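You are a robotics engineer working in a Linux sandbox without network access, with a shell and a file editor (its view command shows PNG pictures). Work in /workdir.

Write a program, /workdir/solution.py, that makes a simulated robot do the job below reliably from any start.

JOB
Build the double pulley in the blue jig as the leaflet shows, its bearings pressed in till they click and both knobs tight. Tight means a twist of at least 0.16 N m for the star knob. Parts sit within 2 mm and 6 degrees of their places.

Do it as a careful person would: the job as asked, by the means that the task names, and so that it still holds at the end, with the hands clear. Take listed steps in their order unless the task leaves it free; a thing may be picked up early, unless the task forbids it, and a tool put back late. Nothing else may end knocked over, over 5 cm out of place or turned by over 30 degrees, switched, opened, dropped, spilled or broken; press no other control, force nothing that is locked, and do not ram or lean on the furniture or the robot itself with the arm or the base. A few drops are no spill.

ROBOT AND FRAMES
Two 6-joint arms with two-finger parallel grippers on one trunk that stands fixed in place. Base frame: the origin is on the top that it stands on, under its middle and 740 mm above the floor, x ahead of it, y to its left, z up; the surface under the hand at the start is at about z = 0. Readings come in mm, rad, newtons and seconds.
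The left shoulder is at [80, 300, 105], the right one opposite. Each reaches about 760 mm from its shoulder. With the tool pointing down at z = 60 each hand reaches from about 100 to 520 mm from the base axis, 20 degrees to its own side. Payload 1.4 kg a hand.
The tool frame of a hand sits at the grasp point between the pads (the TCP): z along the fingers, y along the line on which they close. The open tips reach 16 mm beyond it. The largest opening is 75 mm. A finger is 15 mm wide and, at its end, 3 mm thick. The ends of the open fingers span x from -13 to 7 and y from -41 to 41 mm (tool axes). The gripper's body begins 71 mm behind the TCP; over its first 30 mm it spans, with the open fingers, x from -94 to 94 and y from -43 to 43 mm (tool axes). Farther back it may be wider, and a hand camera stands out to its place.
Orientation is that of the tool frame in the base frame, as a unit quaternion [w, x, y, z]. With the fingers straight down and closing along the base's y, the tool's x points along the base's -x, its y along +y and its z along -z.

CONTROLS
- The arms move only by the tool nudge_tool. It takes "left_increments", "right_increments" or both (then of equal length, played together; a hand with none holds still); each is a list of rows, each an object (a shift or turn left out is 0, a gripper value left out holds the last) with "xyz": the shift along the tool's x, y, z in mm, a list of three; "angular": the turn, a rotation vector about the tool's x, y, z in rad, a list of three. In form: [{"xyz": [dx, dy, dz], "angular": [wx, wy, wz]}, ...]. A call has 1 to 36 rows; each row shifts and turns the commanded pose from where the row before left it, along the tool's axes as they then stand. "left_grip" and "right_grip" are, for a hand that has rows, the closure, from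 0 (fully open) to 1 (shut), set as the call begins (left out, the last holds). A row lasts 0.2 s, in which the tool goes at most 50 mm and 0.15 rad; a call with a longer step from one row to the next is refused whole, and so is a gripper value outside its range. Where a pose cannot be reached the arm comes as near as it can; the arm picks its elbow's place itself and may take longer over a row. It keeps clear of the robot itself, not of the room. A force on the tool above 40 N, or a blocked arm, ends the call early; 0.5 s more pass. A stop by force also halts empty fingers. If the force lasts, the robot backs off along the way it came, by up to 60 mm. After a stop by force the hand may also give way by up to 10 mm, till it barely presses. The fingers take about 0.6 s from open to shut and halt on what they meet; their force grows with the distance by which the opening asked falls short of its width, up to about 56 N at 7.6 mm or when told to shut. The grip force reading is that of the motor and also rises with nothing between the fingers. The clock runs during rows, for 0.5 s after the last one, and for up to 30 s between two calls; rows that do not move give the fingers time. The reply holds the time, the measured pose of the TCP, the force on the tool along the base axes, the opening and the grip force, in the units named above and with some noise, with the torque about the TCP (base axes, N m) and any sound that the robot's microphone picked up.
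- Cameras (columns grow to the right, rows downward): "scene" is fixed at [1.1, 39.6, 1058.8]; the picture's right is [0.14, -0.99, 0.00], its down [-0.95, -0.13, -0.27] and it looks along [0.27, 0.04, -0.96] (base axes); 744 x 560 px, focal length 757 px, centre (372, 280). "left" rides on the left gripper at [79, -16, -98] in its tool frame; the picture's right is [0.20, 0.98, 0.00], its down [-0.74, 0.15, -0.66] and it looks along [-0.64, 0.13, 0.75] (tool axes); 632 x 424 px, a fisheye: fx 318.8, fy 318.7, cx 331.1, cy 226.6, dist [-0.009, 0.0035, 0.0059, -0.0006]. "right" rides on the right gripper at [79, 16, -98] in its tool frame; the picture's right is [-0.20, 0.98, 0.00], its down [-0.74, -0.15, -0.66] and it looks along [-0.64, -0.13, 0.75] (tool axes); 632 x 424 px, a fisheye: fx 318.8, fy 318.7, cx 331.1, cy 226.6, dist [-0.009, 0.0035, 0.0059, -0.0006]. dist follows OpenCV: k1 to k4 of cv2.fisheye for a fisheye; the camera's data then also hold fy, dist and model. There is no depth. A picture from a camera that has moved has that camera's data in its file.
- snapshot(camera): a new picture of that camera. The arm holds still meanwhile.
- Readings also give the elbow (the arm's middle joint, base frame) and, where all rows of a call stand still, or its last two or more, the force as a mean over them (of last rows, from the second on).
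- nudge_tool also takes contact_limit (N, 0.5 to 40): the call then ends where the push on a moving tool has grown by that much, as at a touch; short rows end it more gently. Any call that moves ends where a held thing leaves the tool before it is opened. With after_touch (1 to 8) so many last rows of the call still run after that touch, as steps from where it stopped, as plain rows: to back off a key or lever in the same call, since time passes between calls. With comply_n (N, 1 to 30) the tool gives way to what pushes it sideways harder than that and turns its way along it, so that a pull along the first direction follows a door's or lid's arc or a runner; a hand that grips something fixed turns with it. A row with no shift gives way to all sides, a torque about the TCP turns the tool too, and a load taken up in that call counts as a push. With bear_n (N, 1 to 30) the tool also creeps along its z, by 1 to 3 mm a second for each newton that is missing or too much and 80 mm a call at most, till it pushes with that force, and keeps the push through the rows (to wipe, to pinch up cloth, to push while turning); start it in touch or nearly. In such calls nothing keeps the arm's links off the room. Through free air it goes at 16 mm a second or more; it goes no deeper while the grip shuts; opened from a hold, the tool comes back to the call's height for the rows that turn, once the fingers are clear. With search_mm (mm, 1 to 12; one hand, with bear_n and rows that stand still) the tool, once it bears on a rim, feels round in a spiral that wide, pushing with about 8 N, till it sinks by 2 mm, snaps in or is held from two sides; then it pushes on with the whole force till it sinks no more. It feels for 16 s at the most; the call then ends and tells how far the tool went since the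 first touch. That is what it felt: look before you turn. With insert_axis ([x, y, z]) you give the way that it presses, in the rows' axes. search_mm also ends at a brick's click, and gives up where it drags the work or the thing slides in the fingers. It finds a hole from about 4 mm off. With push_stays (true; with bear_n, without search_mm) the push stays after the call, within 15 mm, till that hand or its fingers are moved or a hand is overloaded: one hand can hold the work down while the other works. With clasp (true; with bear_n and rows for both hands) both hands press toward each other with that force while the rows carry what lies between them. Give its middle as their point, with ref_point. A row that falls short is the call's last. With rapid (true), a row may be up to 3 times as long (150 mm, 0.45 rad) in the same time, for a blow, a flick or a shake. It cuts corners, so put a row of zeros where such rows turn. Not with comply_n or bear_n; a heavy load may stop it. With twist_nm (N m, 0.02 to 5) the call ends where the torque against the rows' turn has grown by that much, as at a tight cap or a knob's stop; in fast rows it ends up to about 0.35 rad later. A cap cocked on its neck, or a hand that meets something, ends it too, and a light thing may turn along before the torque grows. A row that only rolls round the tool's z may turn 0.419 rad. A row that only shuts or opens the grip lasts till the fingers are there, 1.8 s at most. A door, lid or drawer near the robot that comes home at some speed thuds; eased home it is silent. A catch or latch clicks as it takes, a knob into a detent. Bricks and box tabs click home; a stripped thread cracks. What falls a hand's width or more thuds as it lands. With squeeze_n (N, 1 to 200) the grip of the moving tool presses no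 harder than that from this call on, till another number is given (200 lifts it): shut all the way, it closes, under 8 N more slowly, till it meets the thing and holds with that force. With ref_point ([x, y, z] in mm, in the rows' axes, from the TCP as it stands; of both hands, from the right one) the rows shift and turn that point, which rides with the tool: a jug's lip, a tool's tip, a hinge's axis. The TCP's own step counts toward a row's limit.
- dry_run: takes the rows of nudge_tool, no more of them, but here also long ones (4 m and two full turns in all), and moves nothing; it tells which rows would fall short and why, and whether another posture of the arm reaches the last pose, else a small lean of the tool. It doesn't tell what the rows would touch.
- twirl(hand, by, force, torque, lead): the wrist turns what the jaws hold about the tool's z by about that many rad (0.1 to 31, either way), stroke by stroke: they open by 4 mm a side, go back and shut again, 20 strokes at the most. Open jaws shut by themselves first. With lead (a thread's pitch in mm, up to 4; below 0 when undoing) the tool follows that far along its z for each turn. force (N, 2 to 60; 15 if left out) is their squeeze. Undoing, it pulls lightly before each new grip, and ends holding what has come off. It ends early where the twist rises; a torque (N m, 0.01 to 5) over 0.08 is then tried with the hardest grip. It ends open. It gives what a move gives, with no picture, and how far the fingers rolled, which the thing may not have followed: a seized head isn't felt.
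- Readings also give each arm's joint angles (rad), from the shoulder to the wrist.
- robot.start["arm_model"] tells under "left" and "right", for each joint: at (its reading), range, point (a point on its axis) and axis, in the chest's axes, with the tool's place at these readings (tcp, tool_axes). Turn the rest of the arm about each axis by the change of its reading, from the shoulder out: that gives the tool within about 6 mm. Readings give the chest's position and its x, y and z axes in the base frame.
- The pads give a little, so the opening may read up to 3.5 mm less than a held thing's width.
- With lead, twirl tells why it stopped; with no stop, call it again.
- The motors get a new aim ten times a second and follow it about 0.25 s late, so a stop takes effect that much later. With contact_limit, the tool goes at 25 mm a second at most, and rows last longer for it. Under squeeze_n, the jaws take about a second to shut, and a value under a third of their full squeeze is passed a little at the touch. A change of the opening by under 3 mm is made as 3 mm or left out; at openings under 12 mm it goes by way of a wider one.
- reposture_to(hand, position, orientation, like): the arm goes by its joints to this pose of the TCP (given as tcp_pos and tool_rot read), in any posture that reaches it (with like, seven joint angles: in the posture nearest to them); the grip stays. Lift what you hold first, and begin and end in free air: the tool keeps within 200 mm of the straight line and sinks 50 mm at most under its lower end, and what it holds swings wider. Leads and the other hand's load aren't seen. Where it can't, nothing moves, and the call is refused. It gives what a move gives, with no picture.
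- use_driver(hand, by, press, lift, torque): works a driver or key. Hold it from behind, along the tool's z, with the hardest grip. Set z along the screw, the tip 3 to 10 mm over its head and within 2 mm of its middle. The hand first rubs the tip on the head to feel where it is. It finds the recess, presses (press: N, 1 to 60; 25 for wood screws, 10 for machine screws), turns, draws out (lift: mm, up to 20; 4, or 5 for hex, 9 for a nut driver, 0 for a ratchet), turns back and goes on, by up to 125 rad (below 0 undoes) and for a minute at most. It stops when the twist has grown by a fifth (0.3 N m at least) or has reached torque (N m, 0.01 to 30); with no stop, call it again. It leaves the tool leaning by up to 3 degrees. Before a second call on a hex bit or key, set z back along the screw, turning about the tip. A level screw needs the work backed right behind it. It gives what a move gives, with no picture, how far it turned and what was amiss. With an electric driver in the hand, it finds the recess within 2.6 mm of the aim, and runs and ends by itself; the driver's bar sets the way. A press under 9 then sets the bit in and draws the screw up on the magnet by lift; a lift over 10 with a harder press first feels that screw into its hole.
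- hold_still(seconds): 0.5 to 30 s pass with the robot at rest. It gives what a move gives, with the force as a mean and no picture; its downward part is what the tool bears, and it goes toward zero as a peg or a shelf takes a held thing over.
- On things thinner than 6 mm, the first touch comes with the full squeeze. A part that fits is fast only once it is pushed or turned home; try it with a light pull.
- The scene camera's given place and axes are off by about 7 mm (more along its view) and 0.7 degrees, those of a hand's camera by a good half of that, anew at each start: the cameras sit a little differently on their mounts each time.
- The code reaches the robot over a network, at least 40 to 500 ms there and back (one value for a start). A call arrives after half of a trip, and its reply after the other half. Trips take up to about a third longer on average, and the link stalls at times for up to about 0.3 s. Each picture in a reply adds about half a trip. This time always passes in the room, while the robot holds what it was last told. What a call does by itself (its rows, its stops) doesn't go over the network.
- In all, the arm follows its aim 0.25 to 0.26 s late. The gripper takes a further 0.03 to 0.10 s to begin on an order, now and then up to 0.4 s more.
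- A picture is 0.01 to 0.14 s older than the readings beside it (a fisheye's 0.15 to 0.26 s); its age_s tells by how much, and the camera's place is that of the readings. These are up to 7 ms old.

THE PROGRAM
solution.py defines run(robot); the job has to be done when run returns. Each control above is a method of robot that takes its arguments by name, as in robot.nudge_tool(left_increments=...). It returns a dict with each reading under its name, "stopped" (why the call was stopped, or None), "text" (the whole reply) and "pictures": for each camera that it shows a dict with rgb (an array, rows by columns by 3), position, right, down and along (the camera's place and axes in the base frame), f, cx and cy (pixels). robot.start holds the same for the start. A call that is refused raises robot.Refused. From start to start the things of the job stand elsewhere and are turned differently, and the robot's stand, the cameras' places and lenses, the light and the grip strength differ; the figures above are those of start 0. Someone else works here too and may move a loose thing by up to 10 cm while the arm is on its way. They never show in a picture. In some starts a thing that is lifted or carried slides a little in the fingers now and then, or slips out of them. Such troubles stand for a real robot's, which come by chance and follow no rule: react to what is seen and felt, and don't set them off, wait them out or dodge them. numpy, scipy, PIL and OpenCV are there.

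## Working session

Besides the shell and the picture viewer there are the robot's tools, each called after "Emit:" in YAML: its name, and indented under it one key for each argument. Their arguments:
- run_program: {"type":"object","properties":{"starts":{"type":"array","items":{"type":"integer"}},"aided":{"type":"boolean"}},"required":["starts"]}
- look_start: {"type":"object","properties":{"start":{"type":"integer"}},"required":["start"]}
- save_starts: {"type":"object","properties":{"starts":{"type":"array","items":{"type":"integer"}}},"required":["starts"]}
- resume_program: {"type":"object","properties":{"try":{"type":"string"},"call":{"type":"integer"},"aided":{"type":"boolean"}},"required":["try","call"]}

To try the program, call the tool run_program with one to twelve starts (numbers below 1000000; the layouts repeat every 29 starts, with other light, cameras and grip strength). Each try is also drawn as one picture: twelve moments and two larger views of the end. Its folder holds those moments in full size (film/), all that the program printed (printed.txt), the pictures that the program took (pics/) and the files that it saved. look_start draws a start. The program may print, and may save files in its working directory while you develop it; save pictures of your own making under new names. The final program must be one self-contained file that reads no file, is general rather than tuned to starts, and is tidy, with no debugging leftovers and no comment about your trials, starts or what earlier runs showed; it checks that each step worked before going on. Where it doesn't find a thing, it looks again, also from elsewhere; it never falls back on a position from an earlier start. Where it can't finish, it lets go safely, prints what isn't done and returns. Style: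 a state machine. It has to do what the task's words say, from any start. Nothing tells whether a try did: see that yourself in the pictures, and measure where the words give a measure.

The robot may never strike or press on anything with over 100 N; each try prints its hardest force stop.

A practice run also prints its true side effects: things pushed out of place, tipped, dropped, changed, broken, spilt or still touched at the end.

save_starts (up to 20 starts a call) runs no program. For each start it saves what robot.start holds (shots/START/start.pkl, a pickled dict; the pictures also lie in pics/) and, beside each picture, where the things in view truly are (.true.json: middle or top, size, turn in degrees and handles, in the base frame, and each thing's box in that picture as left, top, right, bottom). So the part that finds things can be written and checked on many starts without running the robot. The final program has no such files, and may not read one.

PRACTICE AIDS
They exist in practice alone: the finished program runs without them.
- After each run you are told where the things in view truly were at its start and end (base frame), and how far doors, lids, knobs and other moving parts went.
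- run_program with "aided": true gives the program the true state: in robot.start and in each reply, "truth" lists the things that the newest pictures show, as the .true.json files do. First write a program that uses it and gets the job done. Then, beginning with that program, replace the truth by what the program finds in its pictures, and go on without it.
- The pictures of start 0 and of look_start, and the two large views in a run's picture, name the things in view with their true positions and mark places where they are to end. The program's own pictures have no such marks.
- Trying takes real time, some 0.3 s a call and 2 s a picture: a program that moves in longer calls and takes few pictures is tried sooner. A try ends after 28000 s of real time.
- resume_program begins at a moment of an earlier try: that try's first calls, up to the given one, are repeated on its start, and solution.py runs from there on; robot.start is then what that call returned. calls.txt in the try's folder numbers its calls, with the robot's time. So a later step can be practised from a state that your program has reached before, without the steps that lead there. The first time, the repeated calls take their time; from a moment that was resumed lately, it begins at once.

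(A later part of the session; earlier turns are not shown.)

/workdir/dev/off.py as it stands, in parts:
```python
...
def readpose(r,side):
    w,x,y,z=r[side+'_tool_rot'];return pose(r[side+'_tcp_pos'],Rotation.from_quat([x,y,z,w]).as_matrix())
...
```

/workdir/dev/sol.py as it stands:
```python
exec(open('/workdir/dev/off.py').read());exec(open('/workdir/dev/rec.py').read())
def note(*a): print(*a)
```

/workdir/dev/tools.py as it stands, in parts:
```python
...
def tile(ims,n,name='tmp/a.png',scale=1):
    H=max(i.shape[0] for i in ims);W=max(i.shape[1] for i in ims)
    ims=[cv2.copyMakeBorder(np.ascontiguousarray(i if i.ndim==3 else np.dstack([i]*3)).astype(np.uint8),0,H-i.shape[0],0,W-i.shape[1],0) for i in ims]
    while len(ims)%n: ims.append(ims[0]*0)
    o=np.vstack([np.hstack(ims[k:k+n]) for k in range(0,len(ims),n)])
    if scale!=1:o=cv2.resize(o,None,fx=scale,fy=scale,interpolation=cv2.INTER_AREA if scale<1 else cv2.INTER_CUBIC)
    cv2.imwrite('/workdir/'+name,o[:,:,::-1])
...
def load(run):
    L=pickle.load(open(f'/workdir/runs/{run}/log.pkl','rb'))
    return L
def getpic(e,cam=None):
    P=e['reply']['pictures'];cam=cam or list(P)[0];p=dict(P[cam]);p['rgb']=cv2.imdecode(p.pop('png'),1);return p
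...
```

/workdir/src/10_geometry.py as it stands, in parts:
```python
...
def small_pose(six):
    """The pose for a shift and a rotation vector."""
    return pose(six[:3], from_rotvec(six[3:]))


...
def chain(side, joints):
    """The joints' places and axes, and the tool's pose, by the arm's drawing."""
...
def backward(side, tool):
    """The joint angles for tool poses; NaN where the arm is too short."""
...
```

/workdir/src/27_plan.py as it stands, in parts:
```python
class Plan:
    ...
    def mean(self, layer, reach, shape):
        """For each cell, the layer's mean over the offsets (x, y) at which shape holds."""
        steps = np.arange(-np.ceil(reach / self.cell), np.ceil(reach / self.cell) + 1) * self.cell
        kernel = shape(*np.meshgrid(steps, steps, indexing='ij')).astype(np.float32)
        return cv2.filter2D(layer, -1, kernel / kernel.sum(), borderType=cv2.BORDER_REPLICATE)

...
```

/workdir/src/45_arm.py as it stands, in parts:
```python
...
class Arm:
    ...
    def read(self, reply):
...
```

Emit:
run_program:
  starts: [42,43,44,45,46,47,48,49,50,51]
  aided: true

```text
start 42: the program ran to its end; ended at 693 s after 471 calls; force stops 0; side effects: none; picture: runs/017_start42/film.png
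truly, at the start (base frame, mm): side plate middle [300.0, 393.0, 18.0], turned -75.0 degrees; side plate middle [387.0, 417.0, 18.0], turned -75.0 degrees; axle bolt middle [144.0, -86.0, 26.0], turned -7.0 degrees; flanged bush middle [329.0, 216.0, 5.0], turned -95.0 degrees; pulley wheel middle [250.0, -241.0, 8.0], turned -128.0 degrees; spacer middle [381.0, -214.0, 4.0], turned -87.0 degrees; washer middle [195.0, -368.0, 17.0], turned -86.0 degrees; axle bolt middle [425.0, -10.0, 26.0], turned 164.0 degrees; flanged bush middle [269.0, -55.0, 5.0], turned 33.0 degrees; pulley wheel middle [195.0, -1.0, 8.0], turned 157.0 degrees; spacer middle [321.0, -187.0, 4.0], turned -122.0 degrees; washer middle [247.0, -364.0, 17.0], turned -86.0 degrees; ball bearing middle [416.0, -360.0, 5.0], turned -175.0 degrees; star knob middle [130.0, 146.0, 11.0], turned -138.0 degrees; ball bearing middle [431.0, -98.0, 5.0], turned 51.0 degrees; star knob middle [261.0, -117.0, 11.0], turned 48.0 degrees
truly, at the end (base frame, mm): side plate middle [327.0, 25.0, 18.0], turned -90.0 degrees; side plate middle [328.0, 25.0, 48.0], turned -90.0 degrees; axle bolt middle [328.0, 65.0, 36.0], turned -30.0 degrees; pulley wheel middle [327.0, -15.0, 30.0], turned 177.0 degrees; washer middle [329.0, 65.0, 51.0], turned -87.0 degrees; axle bolt middle [328.0, -15.0, 36.0], turned -150.0 degrees; pulley wheel middle [328.0, 65.0, 30.0], turned -179.0 degrees; washer middle [328.0, -15.0, 51.0], turned -94.0 degrees; star knob middle [130.0, 146.0, 11.0], turned -138.0 degrees; star knob middle [261.0, -117.0, 11.0], turned 48.0 degrees; washer pegs middle [221.0, -366.0, 10.0], turned -86.0 degrees; plate rest middle [343.0, 405.0, 8.0], turned -75.0 degrees; hex key middle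 [548.0, -335.0, 3.0], turned -115.0 degrees; enamel mug middle [568.0, -505.0, 40.0], turned 50.0 degrees; pencil middle [538.0, 545.0, 4.0], turned -75.0 degrees; notebook middle [608.0, 375.0, 7.0], turned -84.0 degrees
Setback: the washer does not show under the hand
done
left []

start 43: the program ran to its end; ended at 719 s after 494 calls; force stops 0; side effects: none; picture: runs/017_start43/film.png
truly, at the start (base frame, mm): side plate middle [196.0, 333.0, 18.0], turned -75.0 degrees; side plate middle [283.0, 356.0, 18.0], turned -75.0 degrees; axle bolt middle [144.0, -17.0, 26.0], turned 130.0 degrees; flanged bush middle [278.0, 201.0, 5.0], turned -94.0 degrees; pulley wheel middle [231.0, -191.0, 8.0], turned 3.0 degrees; spacer middle [271.0, -69.0, 4.0], turned 77.0 degrees; washer middle [213.0, -380.0, 17.0], turned -67.0 degrees; axle bolt middle [449.0, 10.0, 26.0], turned -151.0 degrees; flanged bush middle [418.0, 89.0, 5.0], turned 67.0 degrees; pulley wheel middle [428.0, -62.0, 8.0], turned -179.0 degrees; spacer middle [432.0, -362.0, 4.0], turned 141.0 degrees; washer middle [261.0, -360.0, 17.0], turned -67.0 degrees; ball bearing middle [382.0, -141.0, 5.0], turned 93.0 degrees; star knob middle [156.0, 70.0, 11.0], turned -49.0 degrees; ball bearing middle [229.0, 5.0, 5.0], turned -19.0 degrees; star knob middle [337.0, -232.0, 11.0], turned 178.0 degrees
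truly, at the end (base frame, mm): side plate middle [327.0, 26.0, 48.0], turned -90.0 degrees; side plate middle [328.0, 25.0, 18.0], turned -90.0 degrees; axle bolt middle [328.0, 65.0, 36.0], turned 152.0 degrees; pulley wheel middle [327.0, -15.0, 30.0], turned -14.0 degrees; washer middle [328.0, 65.0, 51.0], turned -66.0 degrees; axle bolt middle [328.0, -15.0, 36.0], turned 151.0 degrees; pulley wheel middle [328.0, 65.0, 30.0], turned -149.0 degrees; washer middle [328.0, -14.0, 51.0], turned -77.0 degrees; star knob middle [156.0, 70.0, 11.0], turned -49.0 degrees; star knob middle [337.0, -232.0, 11.0], turned 178.0 degrees; washer pegs middle [237.0, -370.0, 10.0], turned -67.0 degrees; plate rest middle [240.0, 345.0, 8.0], turned -75.0 degrees; hex key middle [548.0, -335.0, 3.0], turned -115.0 degrees; pencil middle [538.0, 545.0, 4.0], turned -75.0 degrees; enamel mug middle [568.0, -505.0, 40.0], turned 50.0 degrees; notebook middle [608.0, 375.0, 7.0], turned -84.0 degrees
Setback: the flanged bush does not show under the hand
done
left []

start 44: the program ran to its end; ended at 90 s after 47 calls; force stops 0; side effects: none; picture: runs/017_start44/film.png
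truly, at the start (base frame, mm): side plate middle [333.0, 506.0, 18.0], turned -96.0 degrees; side plate middle [423.0, 495.0, 18.0], turned -96.0 degrees; axle bolt middle [322.0, 322.0, 26.0], turned 55.0 degrees; flanged bush middle [403.0, 299.0, 5.0], turned -86.0 degrees; pulley wheel middle [266.0, -57.0, 8.0], turned -175.0 degrees; spacer middle [379.0, -88.0, 4.0], turned -16.0 degrees; washer middle [298.0, -232.0, 17.0], turned -63.0 degrees; axle bolt middle [431.0, 122.0, 26.0], turned -16.0 degrees; flanged bush middle [391.0, 370.0, 5.0], turned 168.0 degrees; pulley wheel middle [442.0, -8.0, 8.0], turned 119.0 degrees; spacer middle [172.0, -15.0, 4.0], turned -109.0 degrees; washer middle [344.0, -208.0, 17.0], turned -63.0 degrees; ball bearing middle [142.0, -207.0, 5.0], turned -2.0 degrees; star knob middle [160.0, 223.0, 11.0], turned 55.0 degrees; ball bearing middle [240.0, 112.0, 5.0], turned 136.0 degrees; star knob middle [409.0, -196.0, 11.0], turned -15.0 degrees
truly, at the end (base frame, mm): side plate middle [333.0, 506.0, 18.0], turned -96.0 degrees; side plate middle [423.0, 495.0, 18.0], turned -96.0 degrees; axle bolt middle [322.0, 322.0, 26.0], turned 55.0 degrees; flanged bush middle [403.0, 299.0, 5.0], turned -86.0 degrees; pulley wheel middle [266.0, -57.0, 8.0], turned -175.0 degrees; spacer middle [379.0, -88.0, 4.0], turned -16.0 degrees; washer middle [298.0, -232.0, 17.0], turned -63.0 degrees; axle bolt middle [431.0, 122.0, 26.0], turned -16.0 degrees; flanged bush middle [391.0, 370.0, 5.0], turned 168.0 degrees; pulley wheel middle [442.0, -8.0, 8.0], turned 119.0 degrees; spacer middle [172.0, -15.0, 4.0], turned -109.0 degrees; washer middle [344.0, -208.0, 17.0], turned -63.0 degrees; ball bearing middle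 [142.0, -207.0, 5.0], turned -2.0 degrees; star knob middle [160.0, 223.0, 11.0], turned 55.0 degrees; ball bearing middle [240.0, 112.0, 5.0], turned 136.0 degrees; star knob middle [409.0, -196.0, 11.0], turned -15.0 degrees
Setback: the left arm was stopped on its way
un
    job.run(job.choose if RESUME else None)
    ~~~~~~~^^^^^^^^^^^^^^^^^^^^^^^^^^^^^^^^
  File "solution.py", line 1756, in run
    state = state()
  File "solution.py", line 1842, in recover
    arm = self.move.arm
          ^^^^^^^^^^^^^
AttributeError: 'NoneType' object has no attribute 'arm'

start 45: the program ran to its end; ended at 719 s after 553 calls; force stops 0; side effects: none; picture: runs/017_start45/film.png
truly, at the start (base frame, mm): side plate middle [331.0, 452.0, 18.0], turned -85.0 degrees; side plate middle [420.0, 460.0, 18.0], turned -85.0 degrees; axle bolt middle [129.0, 194.0, 26.0], turned 173.0 degrees; flanged bush middle [436.0, 28.0, 5.0], turned 157.0 degrees; pulley wheel middle [334.0, -99.0, 8.0], turned 56.0 degrees; spacer middle [157.0, 23.0, 4.0], turned -62.0 degrees; washer middle [392.0, -250.0, 17.0], turned -121.0 degrees; axle bolt middle [256.0, 406.0, 26.0], turned -19.0 degrees; flanged bush middle [240.0, 149.0, 5.0], turned -147.0 degrees; pulley wheel middle [128.0, 98.0, 8.0], turned -150.0 degrees; spacer middle [245.0, 74.0, 4.0], turned -78.0 degrees; washer middle [436.0, -277.0, 17.0], turned -121.0 degrees; ball bearing middle [210.0, -322.0, 5.0], turned 175.0 degrees; star knob middle [321.0, 282.0, 11.0], turned 15.0 degrees; ball bearing middle [155.0, -208.0, 5.0], turned 80.0 degrees; star knob middle [457.0, -134.0, 11.0], turned -134.0 degrees
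truly, at the end (base frame, mm): side plate middle [328.0, 125.0, 18.0], turned -91.0 degrees; side plate middle [328.0, 125.0, 48.0], turned -91.0 degrees; axle bolt middle [328.0, 85.0, 36.0], turned 149.0 degrees; pulley wheel middle [328.0, 85.0, 30.0], turned 74.0 degrees; washer middle [328.0, 166.0, 51.0], turned -78.0 degrees; axle bolt middle [328.0, 166.0, 36.0], turned -30.0 degrees; pulley wheel middle [328.0, 165.0, 30.0], turned -156.0 degrees; washer middle [328.0, 85.0, 51.0], turned -119.0 degrees; star knob middle [321.0, 282.0, 11.0], turned 15.0 degrees; star knob middle [457.0, -134.0, 11.0], turned -134.0 degrees; plate rest middle [375.0, 456.0, 8.0], turned -85.0 degrees; washer pegs middle [414.0, -264.0, 10.0], turned -121.0 degrees; enamel mug middle [568.0, -405.0, 40.0], turned 50.0 degrees; hex key middle [548.0, -235.0, 3.0], turned -115.0 degrees; notebook middle [608.0, 475.0, 7.0], turned -84.0 degrees; pulley leaflet middle [584.0, 132.0, 133.0], turned -95.0 degrees
Setback: the fingers met something beside the ball bearing
Setback: the fingers met something beside the ball bearing
Setback: out of the right arm's reach
done
left []

start 46: the program ran to its end; ended at 610 s after 484 calls; force stops 0; side effects: none; picture: runs/017_start46/film.png
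truly, at the start (base frame, mm): side plate middle [339.0, 464.0, 18.0], turned -76.0 degrees; side plate middle [426.0, 486.0, 18.0], turned -76.0 degrees; axle bolt middle [304.0, 260.0, 26.0], turned 11.0 degrees; flanged bush middle [496.0, 352.0, 5.0], turned -47.0 degrees; pulley wheel middle [208.0, -8.0, 8.0], turned -100.0 degrees; spacer middle [315.0, -45.0, 4.0], turned 27.0 degrees; washer middle [356.0, -195.0, 17.0], turned -99.0 degrees; axle bolt middle [243.0, 377.0, 26.0], turned -44.0 degrees; flanged bush middle [346.0, 273.0, 5.0], turned 174.0 degrees; pulley wheel middle [202.0, -128.0, 8.0], turned 175.0 degrees; spacer middle [197.0, -235.0, 4.0], turned 0.0 degrees; washer middle [407.0, -203.0, 17.0], turned -99.0 degrees; ball bearing middle [445.0, -279.0, 5.0], turned 102.0 degrees; star knob middle [391.0, -65.0, 11.0], turned -21.0 degrees; ball bearing middle [442.0, 56.0, 5.0], turned 153.0 degrees; star knob middle [186.0, 110.0, 11.0], turned -134.0 degrees
truly, at the end (base frame, mm): side plate middle [328.0, 125.0, 48.0], turned -90.0 degrees; side plate middle [328.0, 124.0, 18.0], turned -90.0 degrees; axle bolt middle [328.0, 85.0, 36.0], turned 30.0 degrees; pulley wheel middle [328.0, 165.0, 30.0], turned -82.0 degrees; washer middle [328.0, 85.0, 51.0], turned -152.0 degrees; axle bolt middle [328.0, 165.0, 36.0], turned -31.0 degrees; pulley wheel middle [328.0, 85.0, 30.0], turned 128.0 degrees; washer middle [328.0, 165.0, 51.0], turned -52.0 degrees; star knob middle [391.0, -65.0, 11.0], turned -21.0 degrees; star knob middle [186.0, 110.0, 11.0], turned -134.0 degrees; plate rest middle [383.0, 475.0, 8.0], turned -76.0 degrees; washer pegs middle [385.0, -199.0, 10.0], turned -99.0 degrees; enamel mug middle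 [568.0, -405.0, 40.0], turned 50.0 degrees; hex key middle [548.0, -235.0, 3.0], turned -115.0 degrees; notebook middle [608.0, 475.0, 7.0], turned -84.0 degrees; pencil middle [538.0, 645.0, 4.0], turned -75.0 degrees
Setback: the flanged bush does not show under the hand
done
left []

start 47: the program ran to its end; ended at 722 s after 468 calls; force stops 0; side effects: none; picture: runs/017_start47/film.png
truly, at the start (base frame, mm): side plate middle [249.0, 271.0, 18.0], turned -95.0 degrees; side plate middle [339.0, 263.0, 18.0], turned -95.0 degrees; axle bolt middle [352.0, 441.0, 26.0], turned 54.0 degrees; flanged bush middle [140.0, 11.0, 5.0], turned 156.0 degrees; pulley wheel middle [438.0, 46.0, 8.0], turned 19.0 degrees; spacer middle [459.0, -317.0, 4.0], turned 82.0 degrees; washer middle [347.0, -236.0, 17.0], turned -110.0 degrees; axle bolt middle [251.0, 86.0, 26.0], turned 176.0 degrees; flanged bush middle [188.0, 128.0, 5.0], turned -58.0 degrees; pulley wheel middle [445.0, -73.0, 8.0], turned 20.0 degrees; spacer middle [290.0, -322.0, 4.0], turned 110.0 degrees; washer middle [395.0, -254.0, 17.0], turned -110.0 degrees; ball bearing middle [211.0, 17.0, 5.0], turned -125.0 degrees; star knob middle [253.0, -98.0, 11.0], turned -84.0 degrees; ball bearing middle [470.0, -151.0, 5.0], turned 77.0 degrees; star knob middle [429.0, 230.0, 11.0], turned -111.0 degrees
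truly, at the end (base frame, mm): side plate middle [328.0, 25.0, 48.0], turned -90.0 degrees; side plate middle [328.0, 25.0, 18.0], turned -90.0 degrees; axle bolt middle [328.0, 65.0, 36.0], turned 30.0 degrees; pulley wheel middle [327.0, 65.0, 30.0], turned 36.0 degrees; washer middle [328.0, 64.0, 51.0], turned -166.0 degrees; axle bolt middle [328.0, -15.0, 36.0], turned 150.0 degrees; pulley wheel middle [328.0, -15.0, 30.0], turned 26.0 degrees; washer middle [329.0, -15.0, 51.0], turned -112.0 degrees; star knob middle [253.0, -98.0, 11.0], turned -84.0 degrees; star knob middle [429.0, 230.0, 11.0], turned -111.0 degrees; plate rest middle [294.0, 267.0, 8.0], turned -95.0 degrees; washer pegs middle [371.0, -245.0, 10.0], turned -110.0 degrees; pencil middle [538.0, 545.0, 4.0], turned -75.0 degrees; hex key middle [548.0, -335.0, 3.0], turned -115.0 degrees; notebook middle [608.0, 375.0, 7.0], turned -84.0 degrees; enamel mug middle [568.0, -505.0, 40.0], turned 50.0 degrees
done
left []

start 48: the program ran to its end; ended at 89 s after 45 calls; force stops 0; side effects: none; picture: runs/017_start48/film.png
truly, at the start (base frame, mm): side plate middle [342.0, 258.0, 18.0], turned -82.0 degrees; side plate middle [431.0, 271.0, 18.0], turned -82.0 degrees; axle bolt middle [83.0, 168.0, 26.0], turned 89.0 degrees; flanged bush middle [420.0, 101.0, 5.0], turned -12.0 degrees; pulley wheel middle [236.0, -231.0, 8.0], turned -171.0 degrees; spacer middle [347.0, -369.0, 4.0], turned -39.0 degrees; washer middle [176.0, -432.0, 17.0], turned -84.0 degrees; axle bolt middle [464.0, -15.0, 26.0], turned -146.0 degrees; flanged bush middle [376.0, -211.0, 5.0], turned 74.0 degrees; pulley wheel middle [471.0, -330.0, 8.0], turned 0.0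 degrees; spacer middle [435.0, -399.0, 4.0], turned 54.0 degrees; washer middle [228.0, -427.0, 17.0], turned -84.0 degrees; ball bearing middle [415.0, -147.0, 5.0], turned 13.0 degrees; star knob middle [247.0, -92.0, 11.0], turned 102.0 degrees; ball bearing middle [308.0, -245.0, 5.0], turned 1.0 degrees; star knob middle [386.0, -295.0, 11.0], turned -149.0 degrees
truly, at the end (base frame, mm): side plate middle [342.0, 258.0, 18.0], turned -82.0 degrees; side plate middle [431.0, 271.0, 18.0], turned -82.0 degrees; axle bolt middle [83.0, 168.0, 26.0], turned 89.0 degrees; flanged bush middle [420.0, 101.0, 5.0], turned -12.0 degrees; pulley wheel middle [236.0, -231.0, 8.0], turned -171.0 degrees; spacer middle [347.0, -369.0, 4.0], turned -39.0 degrees; washer middle [176.0, -432.0, 17.0], turned -84.0 degrees; axle bolt middle [464.0, -15.0, 26.0], turned -146.0 degrees; flanged bush middle [376.0, -211.0, 5.0], turned 74.0 degrees; pulley wheel middle [471.0, -330.0, 8.0], turned 0.0 degrees; spacer middle [435.0, -399.0, 4.0], turned 54.0 degrees; washer middle [228.0, -427.0, 17.0], turned -84.0 degrees; ball bearing middle [415.0, -147.0, 5.0], turned 13.0 degrees; star knob middle [247.0, -92.0, 11.0], turned 102.0 degrees; ball bearing middle [308.0, -245.0, 5.0], turned 1.0 degrees; star knob middle [386.0, -295.0, 11.0], turned -149.0 degrees
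Setback: the left arm was stopped on its way
un
    job.run(job.choose if RESUME else None)
    ~~~~~~~^^^^^^^^^^^^^^^^^^^^^^^^^^^^^^^^
  File "solution.py", line 1756, in run
    state = state()
  File "solution.py", line 1842, in recover
    arm = self.move.arm
          ^^^^^^^^^^^^^
AttributeError: 'NoneType' object has no attribute 'arm'

start 49: the program ran to its end; ended at 88 s after 45 calls; force stops 0; side effects: none; picture: runs/017_start49/film.png
truly, at the start (base frame, mm): side plate middle [308.0, 320.0, 18.0], turned -94.0 degrees; side plate middle [397.0, 314.0, 18.0], turned -94.0 degrees; axle bolt middle [429.0, -90.0, 26.0], turned -114.0 degrees; flanged bush middle [450.0, 6.0, 5.0], turned 74.0 degrees; pulley wheel middle [217.0, -366.0, 8.0], turned 71.0 degrees; spacer middle [220.0, -116.0, 4.0], turned 97.0 degrees; washer middle [368.0, -293.0, 17.0], turned -62.0 degrees; axle bolt middle [210.0, 136.0, 26.0], turned -18.0 degrees; flanged bush middle [215.0, 476.0, 5.0], turned -41.0 degrees; pulley wheel middle [432.0, 109.0, 8.0], turned 8.0 degrees; spacer middle [284.0, -266.0, 4.0], turned 131.0 degrees; washer middle [414.0, -269.0, 17.0], turned -62.0 degrees; ball bearing middle [250.0, -21.0, 5.0], turned -174.0 degrees; star knob middle [202.0, 48.0, 11.0], turned -69.0 degrees; ball bearing middle [172.0, -263.0, 5.0], turned 108.0 degrees; star knob middle [361.0, -188.0, 11.0], turned 133.0 degrees
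truly, at the end (base frame, mm): side plate middle [308.0, 320.0, 18.0], turned -94.0 degrees; side plate middle [397.0, 314.0, 18.0], turned -94.0 degrees; axle bolt middle [429.0, -90.0, 26.0], turned -114.0 degrees; flanged bush middle [450.0, 6.0, 5.0], turned 74.0 degrees; pulley wheel middle [217.0, -366.0, 8.0], turned 71.0 degrees; spacer middle [220.0, -116.0, 4.0], turned 97.0 degrees; washer middle [368.0, -293.0, 17.0], turned -62.0 degrees; axle bolt middle [210.0, 136.0, 26.0], turned -18.0 degrees; flanged bush middle [215.0, 476.0, 5.0], turned -41.0 degrees; pulley wheel middle [432.0, 109.0, 8.0], turned 8.0 degrees; spacer middle [284.0, -266.0, 4.0], turned 131.0 degrees; washer middle [414.0, -269.0, 17.0], turned -62.0 degrees; ball bearing middle [250.0, -21.0, 5.0], turned -174.0 degrees; star knob middle [202.0, 48.0, 11.0], turned -69.0 degrees; ball bearing middle [172.0, -263.0, 5.0], turned 108.0 degrees; star knob middle [361.0, -188.0, 11.0], turned 133.0 degrees
Setback: the left arm was stopped on its way
un
    job.run(job.choose if RESUME else None)
    ~~~~~~~^^^^^^^^^^^^^^^^^^^^^^^^^^^^^^^^
  File "solution.py", line 1756, in run
    state = state()
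  File "solution.py", line 1842, in recover
    arm = self.move.arm
          ^^^^^^^^^^^^^
AttributeError: 'NoneType' object has no attribute 'arm'

start 50: the program ran to its end; ended at 168 s after 111 calls; force stops 0; side effects: none; picture: runs/017_start50/film.png
truly, at the start (base frame, mm): side plate middle [192.0, 410.0, 18.0], turned -111.0 degrees; side plate middle [276.0, 377.0, 18.0], turned -111.0 degrees; axle bolt middle [129.0, 190.0, 26.0], turned 62.0 degrees; flanged bush middle [346.0, 228.0, 5.0], turned -108.0 degrees; pulley wheel middle [456.0, -239.0, 8.0], turned 101.0 degrees; spacer middle [387.0, -117.0, 4.0], turned -37.0 degrees; washer middle [190.0, -237.0, 17.0], turned -125.0 degrees; axle bolt middle [437.0, 347.0, 26.0], turned 106.0 degrees; flanged bush middle [445.0, 103.0, 5.0], turned -83.0 degrees; pulley wheel middle [230.0, 30.0, 8.0], turned 43.0 degrees; spacer middle [365.0, -385.0, 4.0], turned 55.0 degrees; washer middle [232.0, -266.0, 17.0], turned -125.0 degrees; ball bearing middle [438.0, 21.0, 5.0], turned -53.0 degrees; star knob middle [173.0, 130.0, 11.0], turned 4.0 degrees; ball bearing middle [361.0, -67.0, 5.0], turned 17.0 degrees; star knob middle [450.0, -114.0, 11.0], turned 90.0 degrees
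truly, at the end (base frame, mm): side plate middle [192.0, 410.0, 18.0], turned -111.0 degrees; side plate middle [276.0, 377.0, 18.0], turned -111.0 degrees; axle bolt middle [328.0, 115.0, 36.0], turned 90.0 degrees; flanged bush middle [346.0, 228.0, 5.0], turned -108.0 degrees; pulley wheel middle [456.0, -239.0, 8.0], turned 101.0 degrees; spacer middle [387.0, -117.0, 4.0], turned -37.0 degrees; washer middle [190.0, -237.0, 17.0], turned -125.0 degrees; axle bolt middle [328.0, 35.0, 36.0], turned 90.0 degrees; flanged bush middle [445.0, 103.0, 5.0], turned -83.0 degrees; pulley wheel middle [230.0, 30.0, 8.0], turned 43.0 degrees; spacer middle [365.0, -385.0, 4.0], turned 55.0 degrees; washer middle [232.0, -266.0, 17.0], turned -125.0 degrees; ball bearing middle [438.0, 21.0, 5.0], turned -53.0 degrees; star knob middle [173.0, 130.0, 11.0], turned 4.0 degrees; ball bearing middle [361.0, -67.0, 5.0], turned 17.0 degrees; star knob middle [450.0, -114.0, 11.0], turned 90.0 degrees
Setback: the left arm was stopped on its way
Setback: the left arm was stopped on its way
Setback: the left arm was stopped on its way
Setback: the left arm was stopped on its way
Setback: the left arm was stopped on its way
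left ['side plate']

start 51: the program ran to its end; ended at 57 s after 39 calls; force stops 0; side effects: none; picture: runs/017_start51/film.png
truly, at the start (base frame, mm): side plate middle [338.0, 398.0, 18.0], turned -118.0 degrees; side plate middle [418.0, 356.0, 18.0], turned -118.0 degrees; axle bolt middle [391.0, 199.0, 26.0], turned -11.0 degrees; flanged bush middle [333.0, 512.0, 5.0], turned 63.0 degrees; pulley wheel middle [261.0, -38.0, 8.0], turned -87.0 degrees; spacer middle [473.0, -42.0, 4.0], turned 8.0 degrees; washer middle [217.0, -199.0, 17.0], turned -77.0 degrees; axle bolt middle [323.0, 8.0, 26.0], turned 24.0 degrees; flanged bush middle [212.0, 59.0, 5.0], turned -128.0 degrees; pulley wheel middle [261.0, -324.0, 8.0], turned -38.0 degrees; spacer middle [430.0, -189.0, 4.0], turned 157.0 degrees; washer middle [268.0, -187.0, 17.0], turned -77.0 degrees; ball bearing middle [404.0, -296.0, 5.0], turned -12.0 degrees; star knob middle [271.0, 240.0, 11.0], turned -119.0 degrees; ball bearing middle [379.0, -29.0, 5.0], turned -34.0 degrees; star knob middle [324.0, -111.0, 11.0], turned -115.0 degrees
truly, at the end (base frame, mm): side plate middle [338.0, 398.0, 18.0], turned -118.0 degrees; side plate middle [418.0, 356.0, 18.0], turned -118.0 degrees; axle bolt middle [391.0, 199.0, 26.0], turned -11.0 degrees; flanged bush middle [333.0, 512.0, 5.0], turned 63.0 degrees; pulley wheel middle [261.0, -38.0, 8.0], turned -87.0 degrees; spacer middle [473.0, -42.0, 4.0], turned 8.0 degrees; washer middle [217.0, -199.0, 17.0], turned -77.0 degrees; axle bolt middle [323.0, 8.0, 26.0], turned 24.0 degrees; flanged bush middle [212.0, 59.0, 5.0], turned -128.0 degrees; pulley wheel middle [261.0, -324.0, 8.0],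 turned -38.0 degrees; spacer middle [430.0, -189.0, 4.0], turned 157.0 degrees; washer middle [268.0, -187.0, 17.0], turned -77.0 degrees; ball bearing middle [404.0, -296.0, 5.0], turned -12.0 degrees; star knob middle [271.0, 240.0, 11.0], turned -119.0 degrees; ball bearing middle [379.0, -29.0, 5.0], turned -34.0 degrees; star knob middle [324.0, -111.0, 11.0], turned -115.0 degrees
Setback: out of the right arm's reach
Setback: out of the right arm's reach
Setback: out of the right arm's reach
Setback: out of the right arm's reach
Setback: out of the right arm's reach
left ['axle bolt on the left']
```

```bash
cd /workdir; for s in 44 48 49 50 51; do echo == $s; grep -B3 -m1 SETBACK runs/017_start$s/notes.txt | cut -c1-330; done; cat > tmp/al.py <<'E'
import glob,sys,re,numpy as np,collections
np.set_printoptions(precision=2,suppress=True)
A=collections.defaultdict(list);F=collections.defaultdict(list);S=collections.defaultdict(list);P=collections.defaultdict(list);G=collections.defaultdict(list);H=collections.defaultdict(list);LK=collections.defaultdict(list)
for f in sorted(sum([glob.glob(f'/workdir/runs/{r}_*/notes.txt') for r in sys.argv[1:]],[])):
    k=None
    for l in open(f):
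        w=l.replace('[',' ').replace(']',' ').split()[3:]
        if not w: continue
        if w[0]=='DO': k=[x for x in ('bolt','plate','bush','wheel','bearing','spacer','washer','knob') if x in w][0];first=True;nl=0
        if w[0]=='ALIGN': A[k].append([float(x) for x in w[2:6]])
        if w[0]=='floor': F[k].append([float(w[1]),float(w[2])])
        if w[0]=='gripped': G[k].append(float(w[1]))
        if w[0]=='in': H[k].append(float(w[2]))
        if w[0]=='look_at': LK[k].append([float(x) for x in w if re.match(r'-?\d',x)][0])
        if w[0]=='SEATED?': S[k].append([float(x) for x in w if re.match(r'-?\d+\.\d*$',x)][:4])
        if w[0]=='peck': P[k].append(w[1]=='(0,' and w[2]=='0)')
for k in G:
    a=np.array(A[k]).reshape(-1,4);f=np.array(F[k]).reshape(-1,2);s=np.array(S[k]).reshape(-1,4)
    print(k,len(a),'align',np.median(a,0)[:3] if len(a) else '',a.std(0)[:3] if len(a) else '','floor',(f.mean(0)[0].round(1),f.std(0)[0].round(1)) if len(f) else '','extra pecks',len(P[k])-sum(P[k]),'grip',min(G[k]),max(G[k]))
    if len(s): print('    seated',np.sort(s[:,0])[:4],'z',s[:,3].min(),s[:,3].max(),'inhand',np.sort(H[k])[:4],'look',np.sort(LK[k])[:5])
E
python3 tmp/al.py 017
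```

```text
== 44
[44 81s 124] fly left [0.   0.08 0.16 0.24]
[46 85s 128] fly left [0.   0.08 0.16 0.24]
[47 90s 131]   robot: nudge_tool the left forearm leant on something, up to 10 N | stops so far: 1 | stopped in row 14 (left hand): the arm was blocked (forearm on something outside)
[47 90s 131] SETBACK the left arm was stopped on its way
== 48
[43 80s 118] fly right [0.   0.08 0.16 0.24]
[44 86s 121] fly left [0.   0.08 0.16 0.24]
[45 89s 124]   robot: nudge_tool the left forearm leant on something, up to 16 N | stops so far: 1 | stopped in row 12 (left hand): the arm was blocked (forearm on something outside)
[45 89s 124] SETBACK the left arm was stopped on its way
== 49
[43 81s 130] fly right [0.   0.08 0.16 0.24]
[44 84s 132] fly left [0.   0.08 0.16 0.24]
[45 88s 134]   robot: nudge_tool the left forearm leant on something, up to 31 N | stops so far: 1 | stopped in row 12 (left hand): the arm was blocked (forearm on something outside)
[45 88s 134] SETBACK the left arm was stopped on its way
== 50
[98 151s 205] look_at side plate 0.74 [-1.71  0.19  0.3 ]
[98 151s 206] >> grip
[99 153s 207]   robot: nudge_tool the left forearm leant on something, up to 30 N | stops so far: 1 | stopped in row 3 (left hand): the arm was blocked (forearm on something outside)
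[99 153s 207] SETBACK the left arm was stopped on its way
== 51
[39 57s 101] CHECKPOINT choose
[39 57s 102] DO axle bolt on the left left 0.4 False [317.28   6.12] pitch 0.0
[39 57s 102] >> approach
[39 57s 102] SETBACK out of the right arm's reach
bolt 0 align   floor (np.float64(0.6), np.float64(1.8)) extra pecks 0 grip 8.2 8.6
    seated [0.78 0.87 0.89 0.89] z -2.5 0.21 inhand [0.55 0.67 0.68 0.71] look [0.66 0.68 0.71 0.73 0.73]
plate 10 align [-0.13 -0.53  0.12] [0.54 0.43 0.37] floor  extra pecks 0 grip 54.9 55.6
    seated [0.79 0.8  0.8  0.8 ] z -0.87 0.35 inhand [0.96 0.96 0.96 0.97] look [0.74 0.74 0.86 0.86 0.94]
bush 10 align [ 0.12 -0.4   0.47] [0.68 0.48 0.83] floor (np.float64(0.3), np.float64(1.8)) extra pecks 0 grip 14.0 14.2
    seated [0.46 0.54 0.55 0.6 ] z -1.92 0.13 inhand [0.49 0.53 0.53 0.53] look [0.   0.   0.   0.   0.62]
wheel 22 align [ 0.34 -0.15  2.04] [ 7.35 21.98  0.46] floor (np.float64(0.5), np.float64(1.3)) extra pecks 2 grip 56.7 58.4
    seated [0.9  0.9  0.93 0.93] z -2.72 -1.92 inhand [0.64 0.76 0.78 0.8 ] look [0.97 0.97 0.98 0.98 0.98]
bearing 11 align [ 0.51 -0.33  0.89] [1.88 0.79 1.21] floor (np.float64(0.3), np.float64(2.8)) extra pecks 0 grip 28.1 28.7
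    seated [0.79 0.79 0.79 0.81] z -0.4 5.83 inhand [0.69 0.84 0.9  0.94] look [0.96 0.99 0.99 0.99 0.99]
spacer 11 align [-0.69  0.23  0.19] [0.63 0.92 0.76] floor (np.float64(0.0), np.float64(1.9)) extra pecks 1 grip 18.5 19.2
    seated [0.4  0.4  0.48 0.48] z -2.52 0.52 inhand [0.65 0.69 0.74 0.76] look [0.61 0.74 0.76 0.77 0.79]
washer 14 align [-1.66 -0.83 -0.29] [0.69 0.86 0.83] floor (np.float64(0.5), np.float64(1.2)) extra pecks 4 grip 25.5 26.3
    seated [0.6  0.67 0.7  0.7 ] z -0.95 0.29 inhand [0.24 0.35 0.41 0.46] look [0.52 0.82 0.83 0.88 0.9 ]
```

```bash
cd /workdir && cat > tmp/t.py <<'E'
exec(open('/workdir/dev/sol.py').read())
for s,n in ((44,47),(48,45),(49,45),(50,99)):
    L={e['n']:e for e in load(f'017_start{s}')};r=L[n]['reply']
    j=backward('left',readpose(r,'left'));pl,ax,t=chain('left',j)
    print(s,j,r['left_tcp_pos'],'elbow',pl[2],'wrist',pl[3])
E
python3 tmp/t.py; grep -n -E "look_at (flanged bush 0.0|washer 0.5)|ghost" -A1 runs/017*/notes.txt | cut -c1-170 | head -40; grep -B8 -A3 "met something" runs/017_start45/notes.txt | grep -v -E "CHECK|>>" | cut -c1-160; grep -B12 "out of the" runs/017_start45/notes.txt | grep -v -E "CHECK|>>" | cut -c1-160
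```

```text
44 [ 1.08  0.49 -0.51 -0.13 -0.02  0.28] [254.5, 630.0, 157.3] elbow [128.45 428.15 337.38] wrist [243.46 643.48 400.88]
48 [ 0.73 -0.14  0.25 -0.1   0.05  0.73] [221.7, 417.0, 158.3] elbow [ 47.78 288.99 366.47] wrist [233.56 456.4  399.48]
49 [ 0.88  0.21 -0.12 -0.1   0.02  0.56] [258.5, 511.8, 160.7] elbow [106.99 357.42 363.38] wrist [264.87 550.31 402.02]
50 [ 0.98  0.44 -0.16 -0.06 -0.09  0.15] [240.6, 528.3, 111.5] elbow [133.93 409.29 344.09] wrist [275.18 618.1  335.62]
runs/017_start42/notes.txt:321:[414 609s 911] look_at washer 0.52 [ 1.41 -0.45  0.2 ]
runs/017_start42/notes.txt-322-[414 609s 911] SETBACK the washer does not show under the hand
--
runs/017_start43/notes.txt:119:[151 250s 317] look_at flanged bush 0.0 [ 0. -0.  0.]
runs/017_start43/notes.txt-120-[151 250s 317] SETBACK the flanged bush does not show under the hand
--
runs/017_start43/notes.txt:127:[154 256s 322] look_at flanged bush 0.0 [ 0. -0.  0.]
runs/017_start43/notes.txt-128-[154 256s 323] >> choose
--
runs/017_start46/notes.txt:58:[76 125s 169] ghost spacer [253.49 375.16]
runs/017_start46/notes.txt-59-[76 125s 170] >> grip
--
runs/017_start46/notes.txt:124:[159 221s 293] look_at flanged bush 0.0 [ 0.  0. -0.]
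runs/017_start46/notes.txt-125-[159 221s 293] SETBACK the flanged bush does not show under the hand
--
runs/017_start46/notes.txt:132:[162 227s 298] look_at flanged bush 0.0 [0. 0. 0.]
runs/017_start46/notes.txt-133-[162 227s 298] >> choose
--
runs/017_start46/notes.txt:343:[423 541s 785] ghost axle bolt [332.15 -45.37]
runs/017_start46/notes.txt-344-[423 541s 785] >> grip
--
runs/017_start47/notes.txt:140:[177 297s 369] ghost spacer [262.71  75.19]
runs/017_start47/notes.txt-141-[177 297s 369] >> grip
[301 411s 558] DO ball bearing on the left left 0.5 False [ 167.82 -212.41] pitch 0.3
[301 411s 558] fly left [0.   0.08 0.16 9.64]
[303 415s 562] look_at ball bearing 1.0 [-0.7   1.54  0.2 ]
[305 418s 564] look_at ball bearing 1.0 [ 0.61 -1.24  1.55]
[307 420s 566] floor 5.24 2.89 [-0.3 -4.8  4.3]
[308 421s 566] SETBACK the fingers met something beside the ball bearing
[309 423s 568] DO ball bearing on the left left 0.9 False [ 167.73 -212.12] pitch 0.4
[309 423s 568] fly left [0.   0.08 1.56 9.64]
[311 427s 572] look_at ball bearing 1.0 [-1.67  0.12  0.25]
[313 429s 574] look_at ball bearing 1.0 [-0.75 -0.31  0.62]
[315 432s 576] floor 4.75 2.57 [ 2.7 -4.2  3.4]
[316 433s 576] SETBACK the fingers met something beside the ball bearing
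[322 450s 590] look_at ball bearing 0.96 [ 0.47 -0.75 -0.55]
[325 453s 592] floor 2.24 2.64 [-0.9 -0.3  6.8]
[326 455s 593] grasp off [0.28 1.26 0.39]
[327 456s 594] gripped 28.1
[328 456s 595] in hand 0.84 [-2.29  0.16 -0.4 ] [-0.09 -0.16] [ 7.41  0.15 20.85] 28.1 <156,-206 z0-10 y77 t0>
[329 458s 597] fly right [0.   0.08 0.16 0.24]
[332 463s 607] in hand 0.69 [ 0.19 -0.02 -0.01] [-0.03 -1.06] [ 7.11  0.13 20.98] 28.1 <331,169 z64-76 y-5 t2>
[332 463s 607] jig [14 11  0  9] [-0.98  1.85 -0.62] [ 0.11  0.2  -0.18]
[333 464s 609] ALIGN bearing -5.74 0.99 -2.86 0.39
[334 465s 613] peck (0, 0) [ 0.1   0.49 -0.14] 3.11 2.53 <330,171 z61-72 y-6 t1>
[334 465s 613] SETBACK out of the right arm's reach
```

View /workdir/runs/017_start49/film.png

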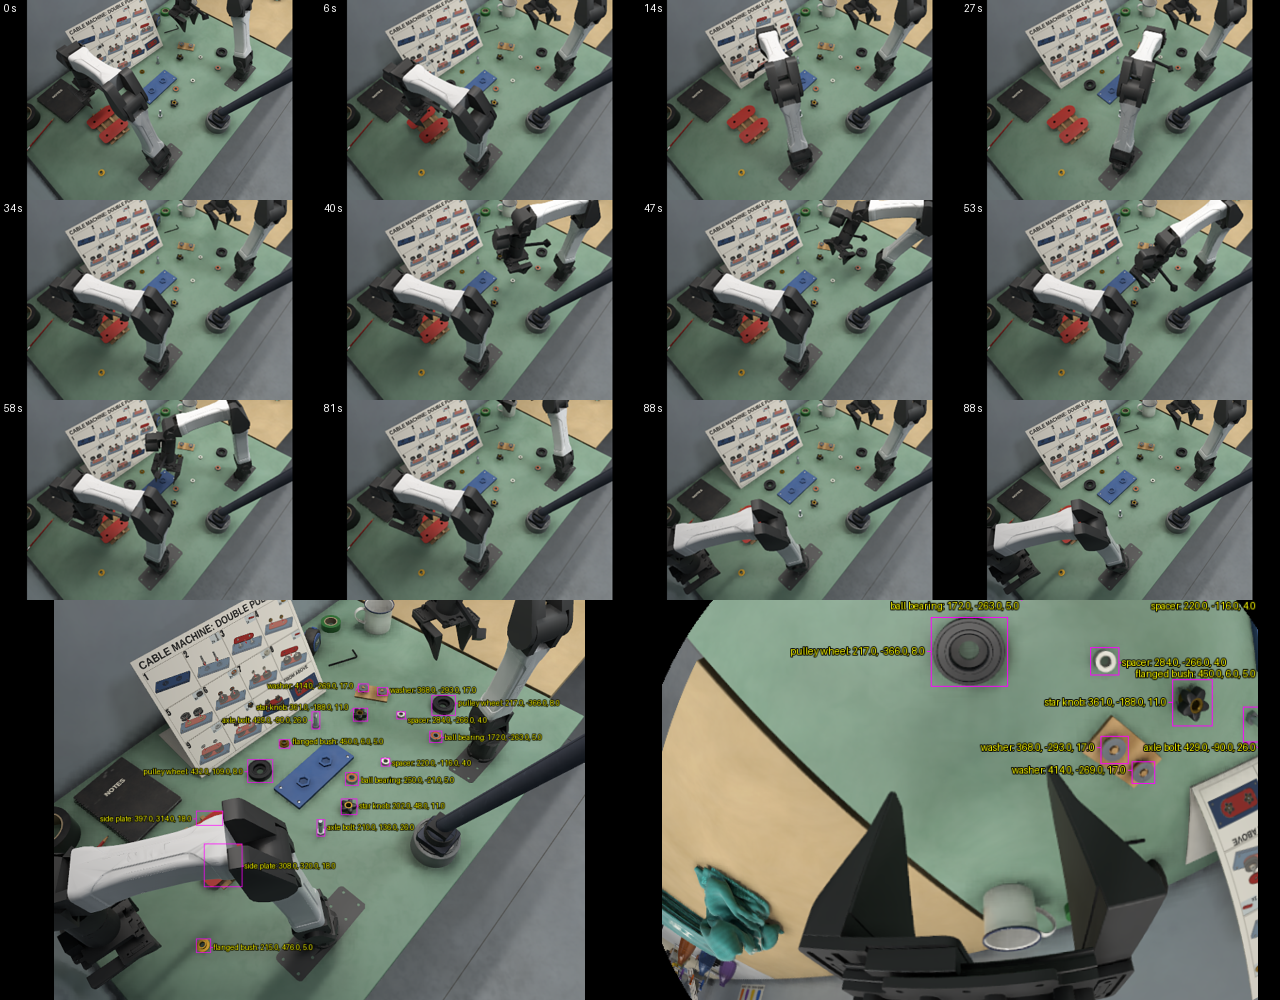

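```bash
cd /workdir && grep -E "DO side" -A8 runs/017_start50/notes.txt | head -12| cut -c1-200; cat > tmp/t.py <<'E'
exec(open('/workdir/dev/sol.py').read())
ims=[]
for s,n in ((50,98),(44,46),(43,151),(46,159)):
    L={e['n']:e for e in load(f'017_start{s}')};ims.append(getpic(L[n])['rgb'])
tile(ims,2)
for s in (43,46):
    L=load(f'017_start{s}');last=None
    for e in L:
        T=[t['centre'] for t in (e['reply'].get('truth') or []) if t['name']=='flanged bush']
        if 140<e['n']<165 and e['name']=='snapshot': print(s,e['n'],T,e['reply']['pictures'][e['kw']['camera']]['position'])
E
python3 tmp/t.py
```

```text
[96 146s 200] DO side plate left 1.61 False [197.22 414.57] pitch 0.3
[96 146s 200] >> approach
[96 146s 201] fly left [0.   0.08 0.16 0.24]
[97 151s 204]   robot: nudge_tool the left forearm leant on something, up to 12 N
[98 151s 205] look_at side plate 0.74 [-1.71  0.19  0.3 ]
[98 151s 206] >> grip
[99 153s 207]   robot: nudge_tool the left forearm leant on something, up to 30 N | stops so far: 1 | stopped in row 3 (left hand): the arm was blocked (forearm on something outside)
[99 153s 207] SETBACK the left arm was stopped on its way
[99 153s 207] >> recover
--
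[99 153s 207] DO side plate left 1.6 False [195.51 414.76] pitch 0.3
[99 153s 207] >> approach
43 147 [[278.0, 201.0, 5.0], [328.0, 64.0, 24.0]] [251.2  48.7 199.4]
43 149 [[278.0, 201.0, 5.0], [328.0, 64.0, 24.0]] [199.7 187.1 204.8]
43 151 [[360.0, 185.0, 5.0], [328.0, 64.0, 24.0]] [198.7 185.6 141.4]
43 154 [[360.0, 185.0, 5.0], [328.0, 64.0, 24.0]] [235.2 134.  205.6]
43 156 [[360.0, 185.0, 5.0], [328.0, 64.0, 24.0]] [279.3 170.2 204.9]
43 158 [[360.0, 185.0, 5.0], [328.0, 64.0, 24.0]] [279.8 169.2 141. ]
46 155 [[496.0, 352.0, 5.0], [328.0, 165.0, 24.0]] [241.5 145.4 194.5]
46 157 [[496.0, 352.0, 5.0], [328.0, 165.0, 24.0]] [372.9 379.8 155.5]
46 159 [[574.0, 356.0, 5.0], [328.0, 165.0, 24.0]] [374.7 380.2  90.5]
46 162 [[574.0, 356.0, 5.0], [328.0, 165.0, 24.0]] [461.7 260.1 192.4]
46 164 [[574.0, 356.0, 5.0], [328.0, 165.0, 24.0]] [512.3 475.1 140.2]
```

View /workdir/tmp/a.png

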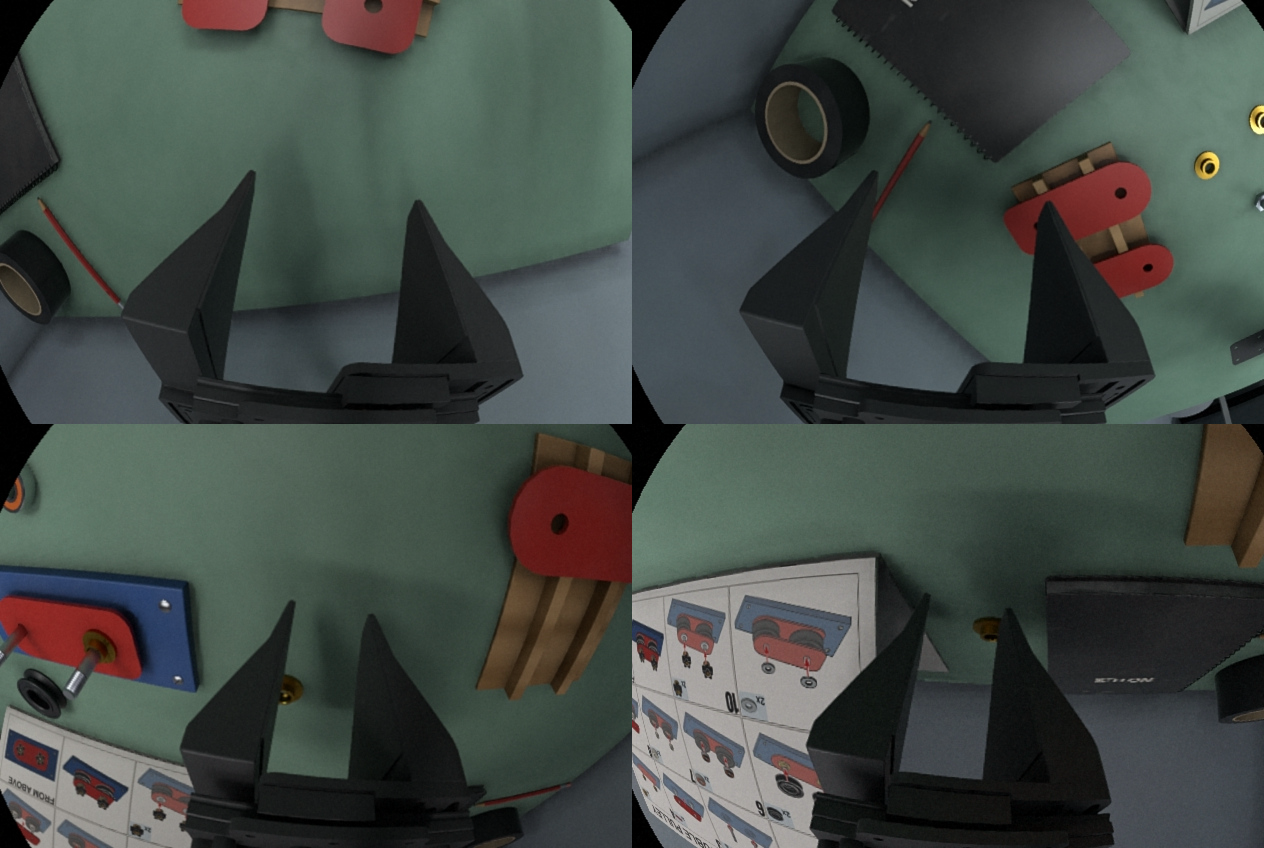

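```bash
cd /workdir && cat > tmp/t.py <<'E'
exec(open('/workdir/dev/sol.py').read())
for s,n in ((50,97),(44,47),(48,45),(49,45)):
    L={e['n']:e for e in load(f'017_start{s}')}
    k=n-1
    while L[k]['name']!='nudge_tool' or 'left_increments' not in L[k]['kw']: k-=1
    T=readpose(L[k]['reply'],'left');print(s,'from',backward('left',T))
    rows=L[n]['kw']['left_increments']
    for i,r in enumerate(rows):
        if r: T=T@small_pose(np.r_[r['xyz'],r['angular']])
        if i%5==4 or i==len(rows)-1: print('  ',i,T[:3,3],backward('left',T))
    print('  got',L[n]['reply']['left_joint angles'] if 'left_joint angles' in L[n]['reply'] else [k for k in L[n]['reply'] if 'joint' in k],L[n]['reply']['left_tcp_pos'],L[n]['reply']['left_elbow'])
print(L[n]['reply']['text'])
E
python3 tmp/t.py
```

```text
50 from [-0.69  0.57 -0.36 -0.18 -0.03  0.63]
   4 [394.77 181.06 100.2 ] [-0.26  0.53 -0.31 -0.17 -0.05  0.51]
   9 [388.25 356.66 102.02] [ 0.25  0.49 -0.24 -0.15 -0.07  0.36]
   14 [293.38 504.25 103.91] [ 0.79  0.45 -0.17 -0.13 -0.08  0.21]
   17 [244.38 539.36 104.54] [ 0.99  0.43 -0.15 -0.13 -0.09  0.15]
  got [-0.976, 0.428, 0.0, 1.417, 1.477, 1.48, 0.155] [244.3, 532.8, 109.6] [133.2, 407.0, 344.9]
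44 from [ 0.51  0.74 -0.86 -0.13 -0.05  1.69]
   4 [422.5  569.99 158.87] [ 0.74  0.64 -0.72 -0.13 -0.04  1.12]
   9 [296.94 622.3  158.54] [ 1.    0.53 -0.57 -0.13 -0.03  0.48]
   14 [201.   641.95 159.36] [ 1.19  0.45 -0.46 -0.13 -0.02  0.01]
  got [-1.08, 0.494, 0.0, 1.063, 1.438, 1.548, 0.283] [254.5, 630.0, 157.3] [128.0, 428.1, 337.0]
48 from [ 0.29 -0.07  0.19 -0.09  0.03  0.07]
   4 [239.13 385.78 159.4 ] [ 0.5  -0.1   0.22 -0.1   0.04  0.37]
   9 [224.09 415.72 158.66] [ 0.73 -0.14  0.25 -0.1   0.04  0.71]
   14 [203.89 448.82 157.93] [ 0.96 -0.17  0.27 -0.11  0.04  1.05]
   19 [173.58 482.86 157.36] [ 1.19 -0.21  0.3  -0.11  0.04  1.39]
   24 [142.77 505.51 157.1 ] [ 1.36 -0.23  0.32 -0.12  0.04  1.64]
  got [-0.733, -0.138, 0.0, 1.817, 1.471, 1.62, 0.731] [221.7, 417.0, 158.3] [48.1, 289.1, 367.0]
49 from [ 0.27  0.01  0.11 -0.08  0.01  0.08]
   4 [279.22 422.93 160.83] [ 0.55  0.1   0.01 -0.09  0.01  0.3 ]
   9 [262.29 507.28 159.95] [ 0.87  0.2  -0.11 -0.11  0.01  0.54]
   12 [248.98 536.95 159.24] [ 0.97  0.23 -0.15 -0.12  0.01  0.62]
  got [-0.885, 0.208, 0.0, 1.45, 1.471, 1.593, 0.562] [258.5, 511.8, 160.7] [106.9, 357.9, 363.0]
t: 87.5
left_tcp_pos: [258.5, 511.8, 160.7]
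left_tool_rot: [0.005, -0.662, 0.749, 0.013]
left_wrist_force: [-0.3, 0.3, 0.6]
left_ft_torque: [-0.04, 0.04, -0.02]
left_gripper_width: 75.1
left_gripper_force: 0.0
left_joint angles: [-0.885, 0.208, 0.0, 1.45, 1.471, 1.593, 0.562]
left_elbow: [106.9, 357.9, 363.0]
right_tcp_pos: [252.0, -382.8, 160.9]
right_tool_rot: [-0.02, 0.189, 0.982, -0.002]
right_wrist_force: [0.8, 0.2, 0.6]
right_ft_torque: [0.03, -0.01, 0.01]
right_gripper_width: 75.1
right_gripper_force: 0.0
right_joint angles: [-0.396, -0.031, 0.0, 1.721, 1.491, 1.581, -0.016]
right_elbow: [71.1, -304.0, 368.8]
left joints allow a turn about the tool's z of: [2.793, -1.396]
the left forearm leant on something, up to 31 N
chest position: [0.2, -0.1, 105.0]
chest axes: [[1.0, 0.0, 0.0], [0.0, 1.0, 0.0], [0.0, 0.0, 1.0]]
stops so far: 1
stopped in row 12 (left hand): the arm was blocked (forearm on something outside); the commanded pose is now the measured one
```

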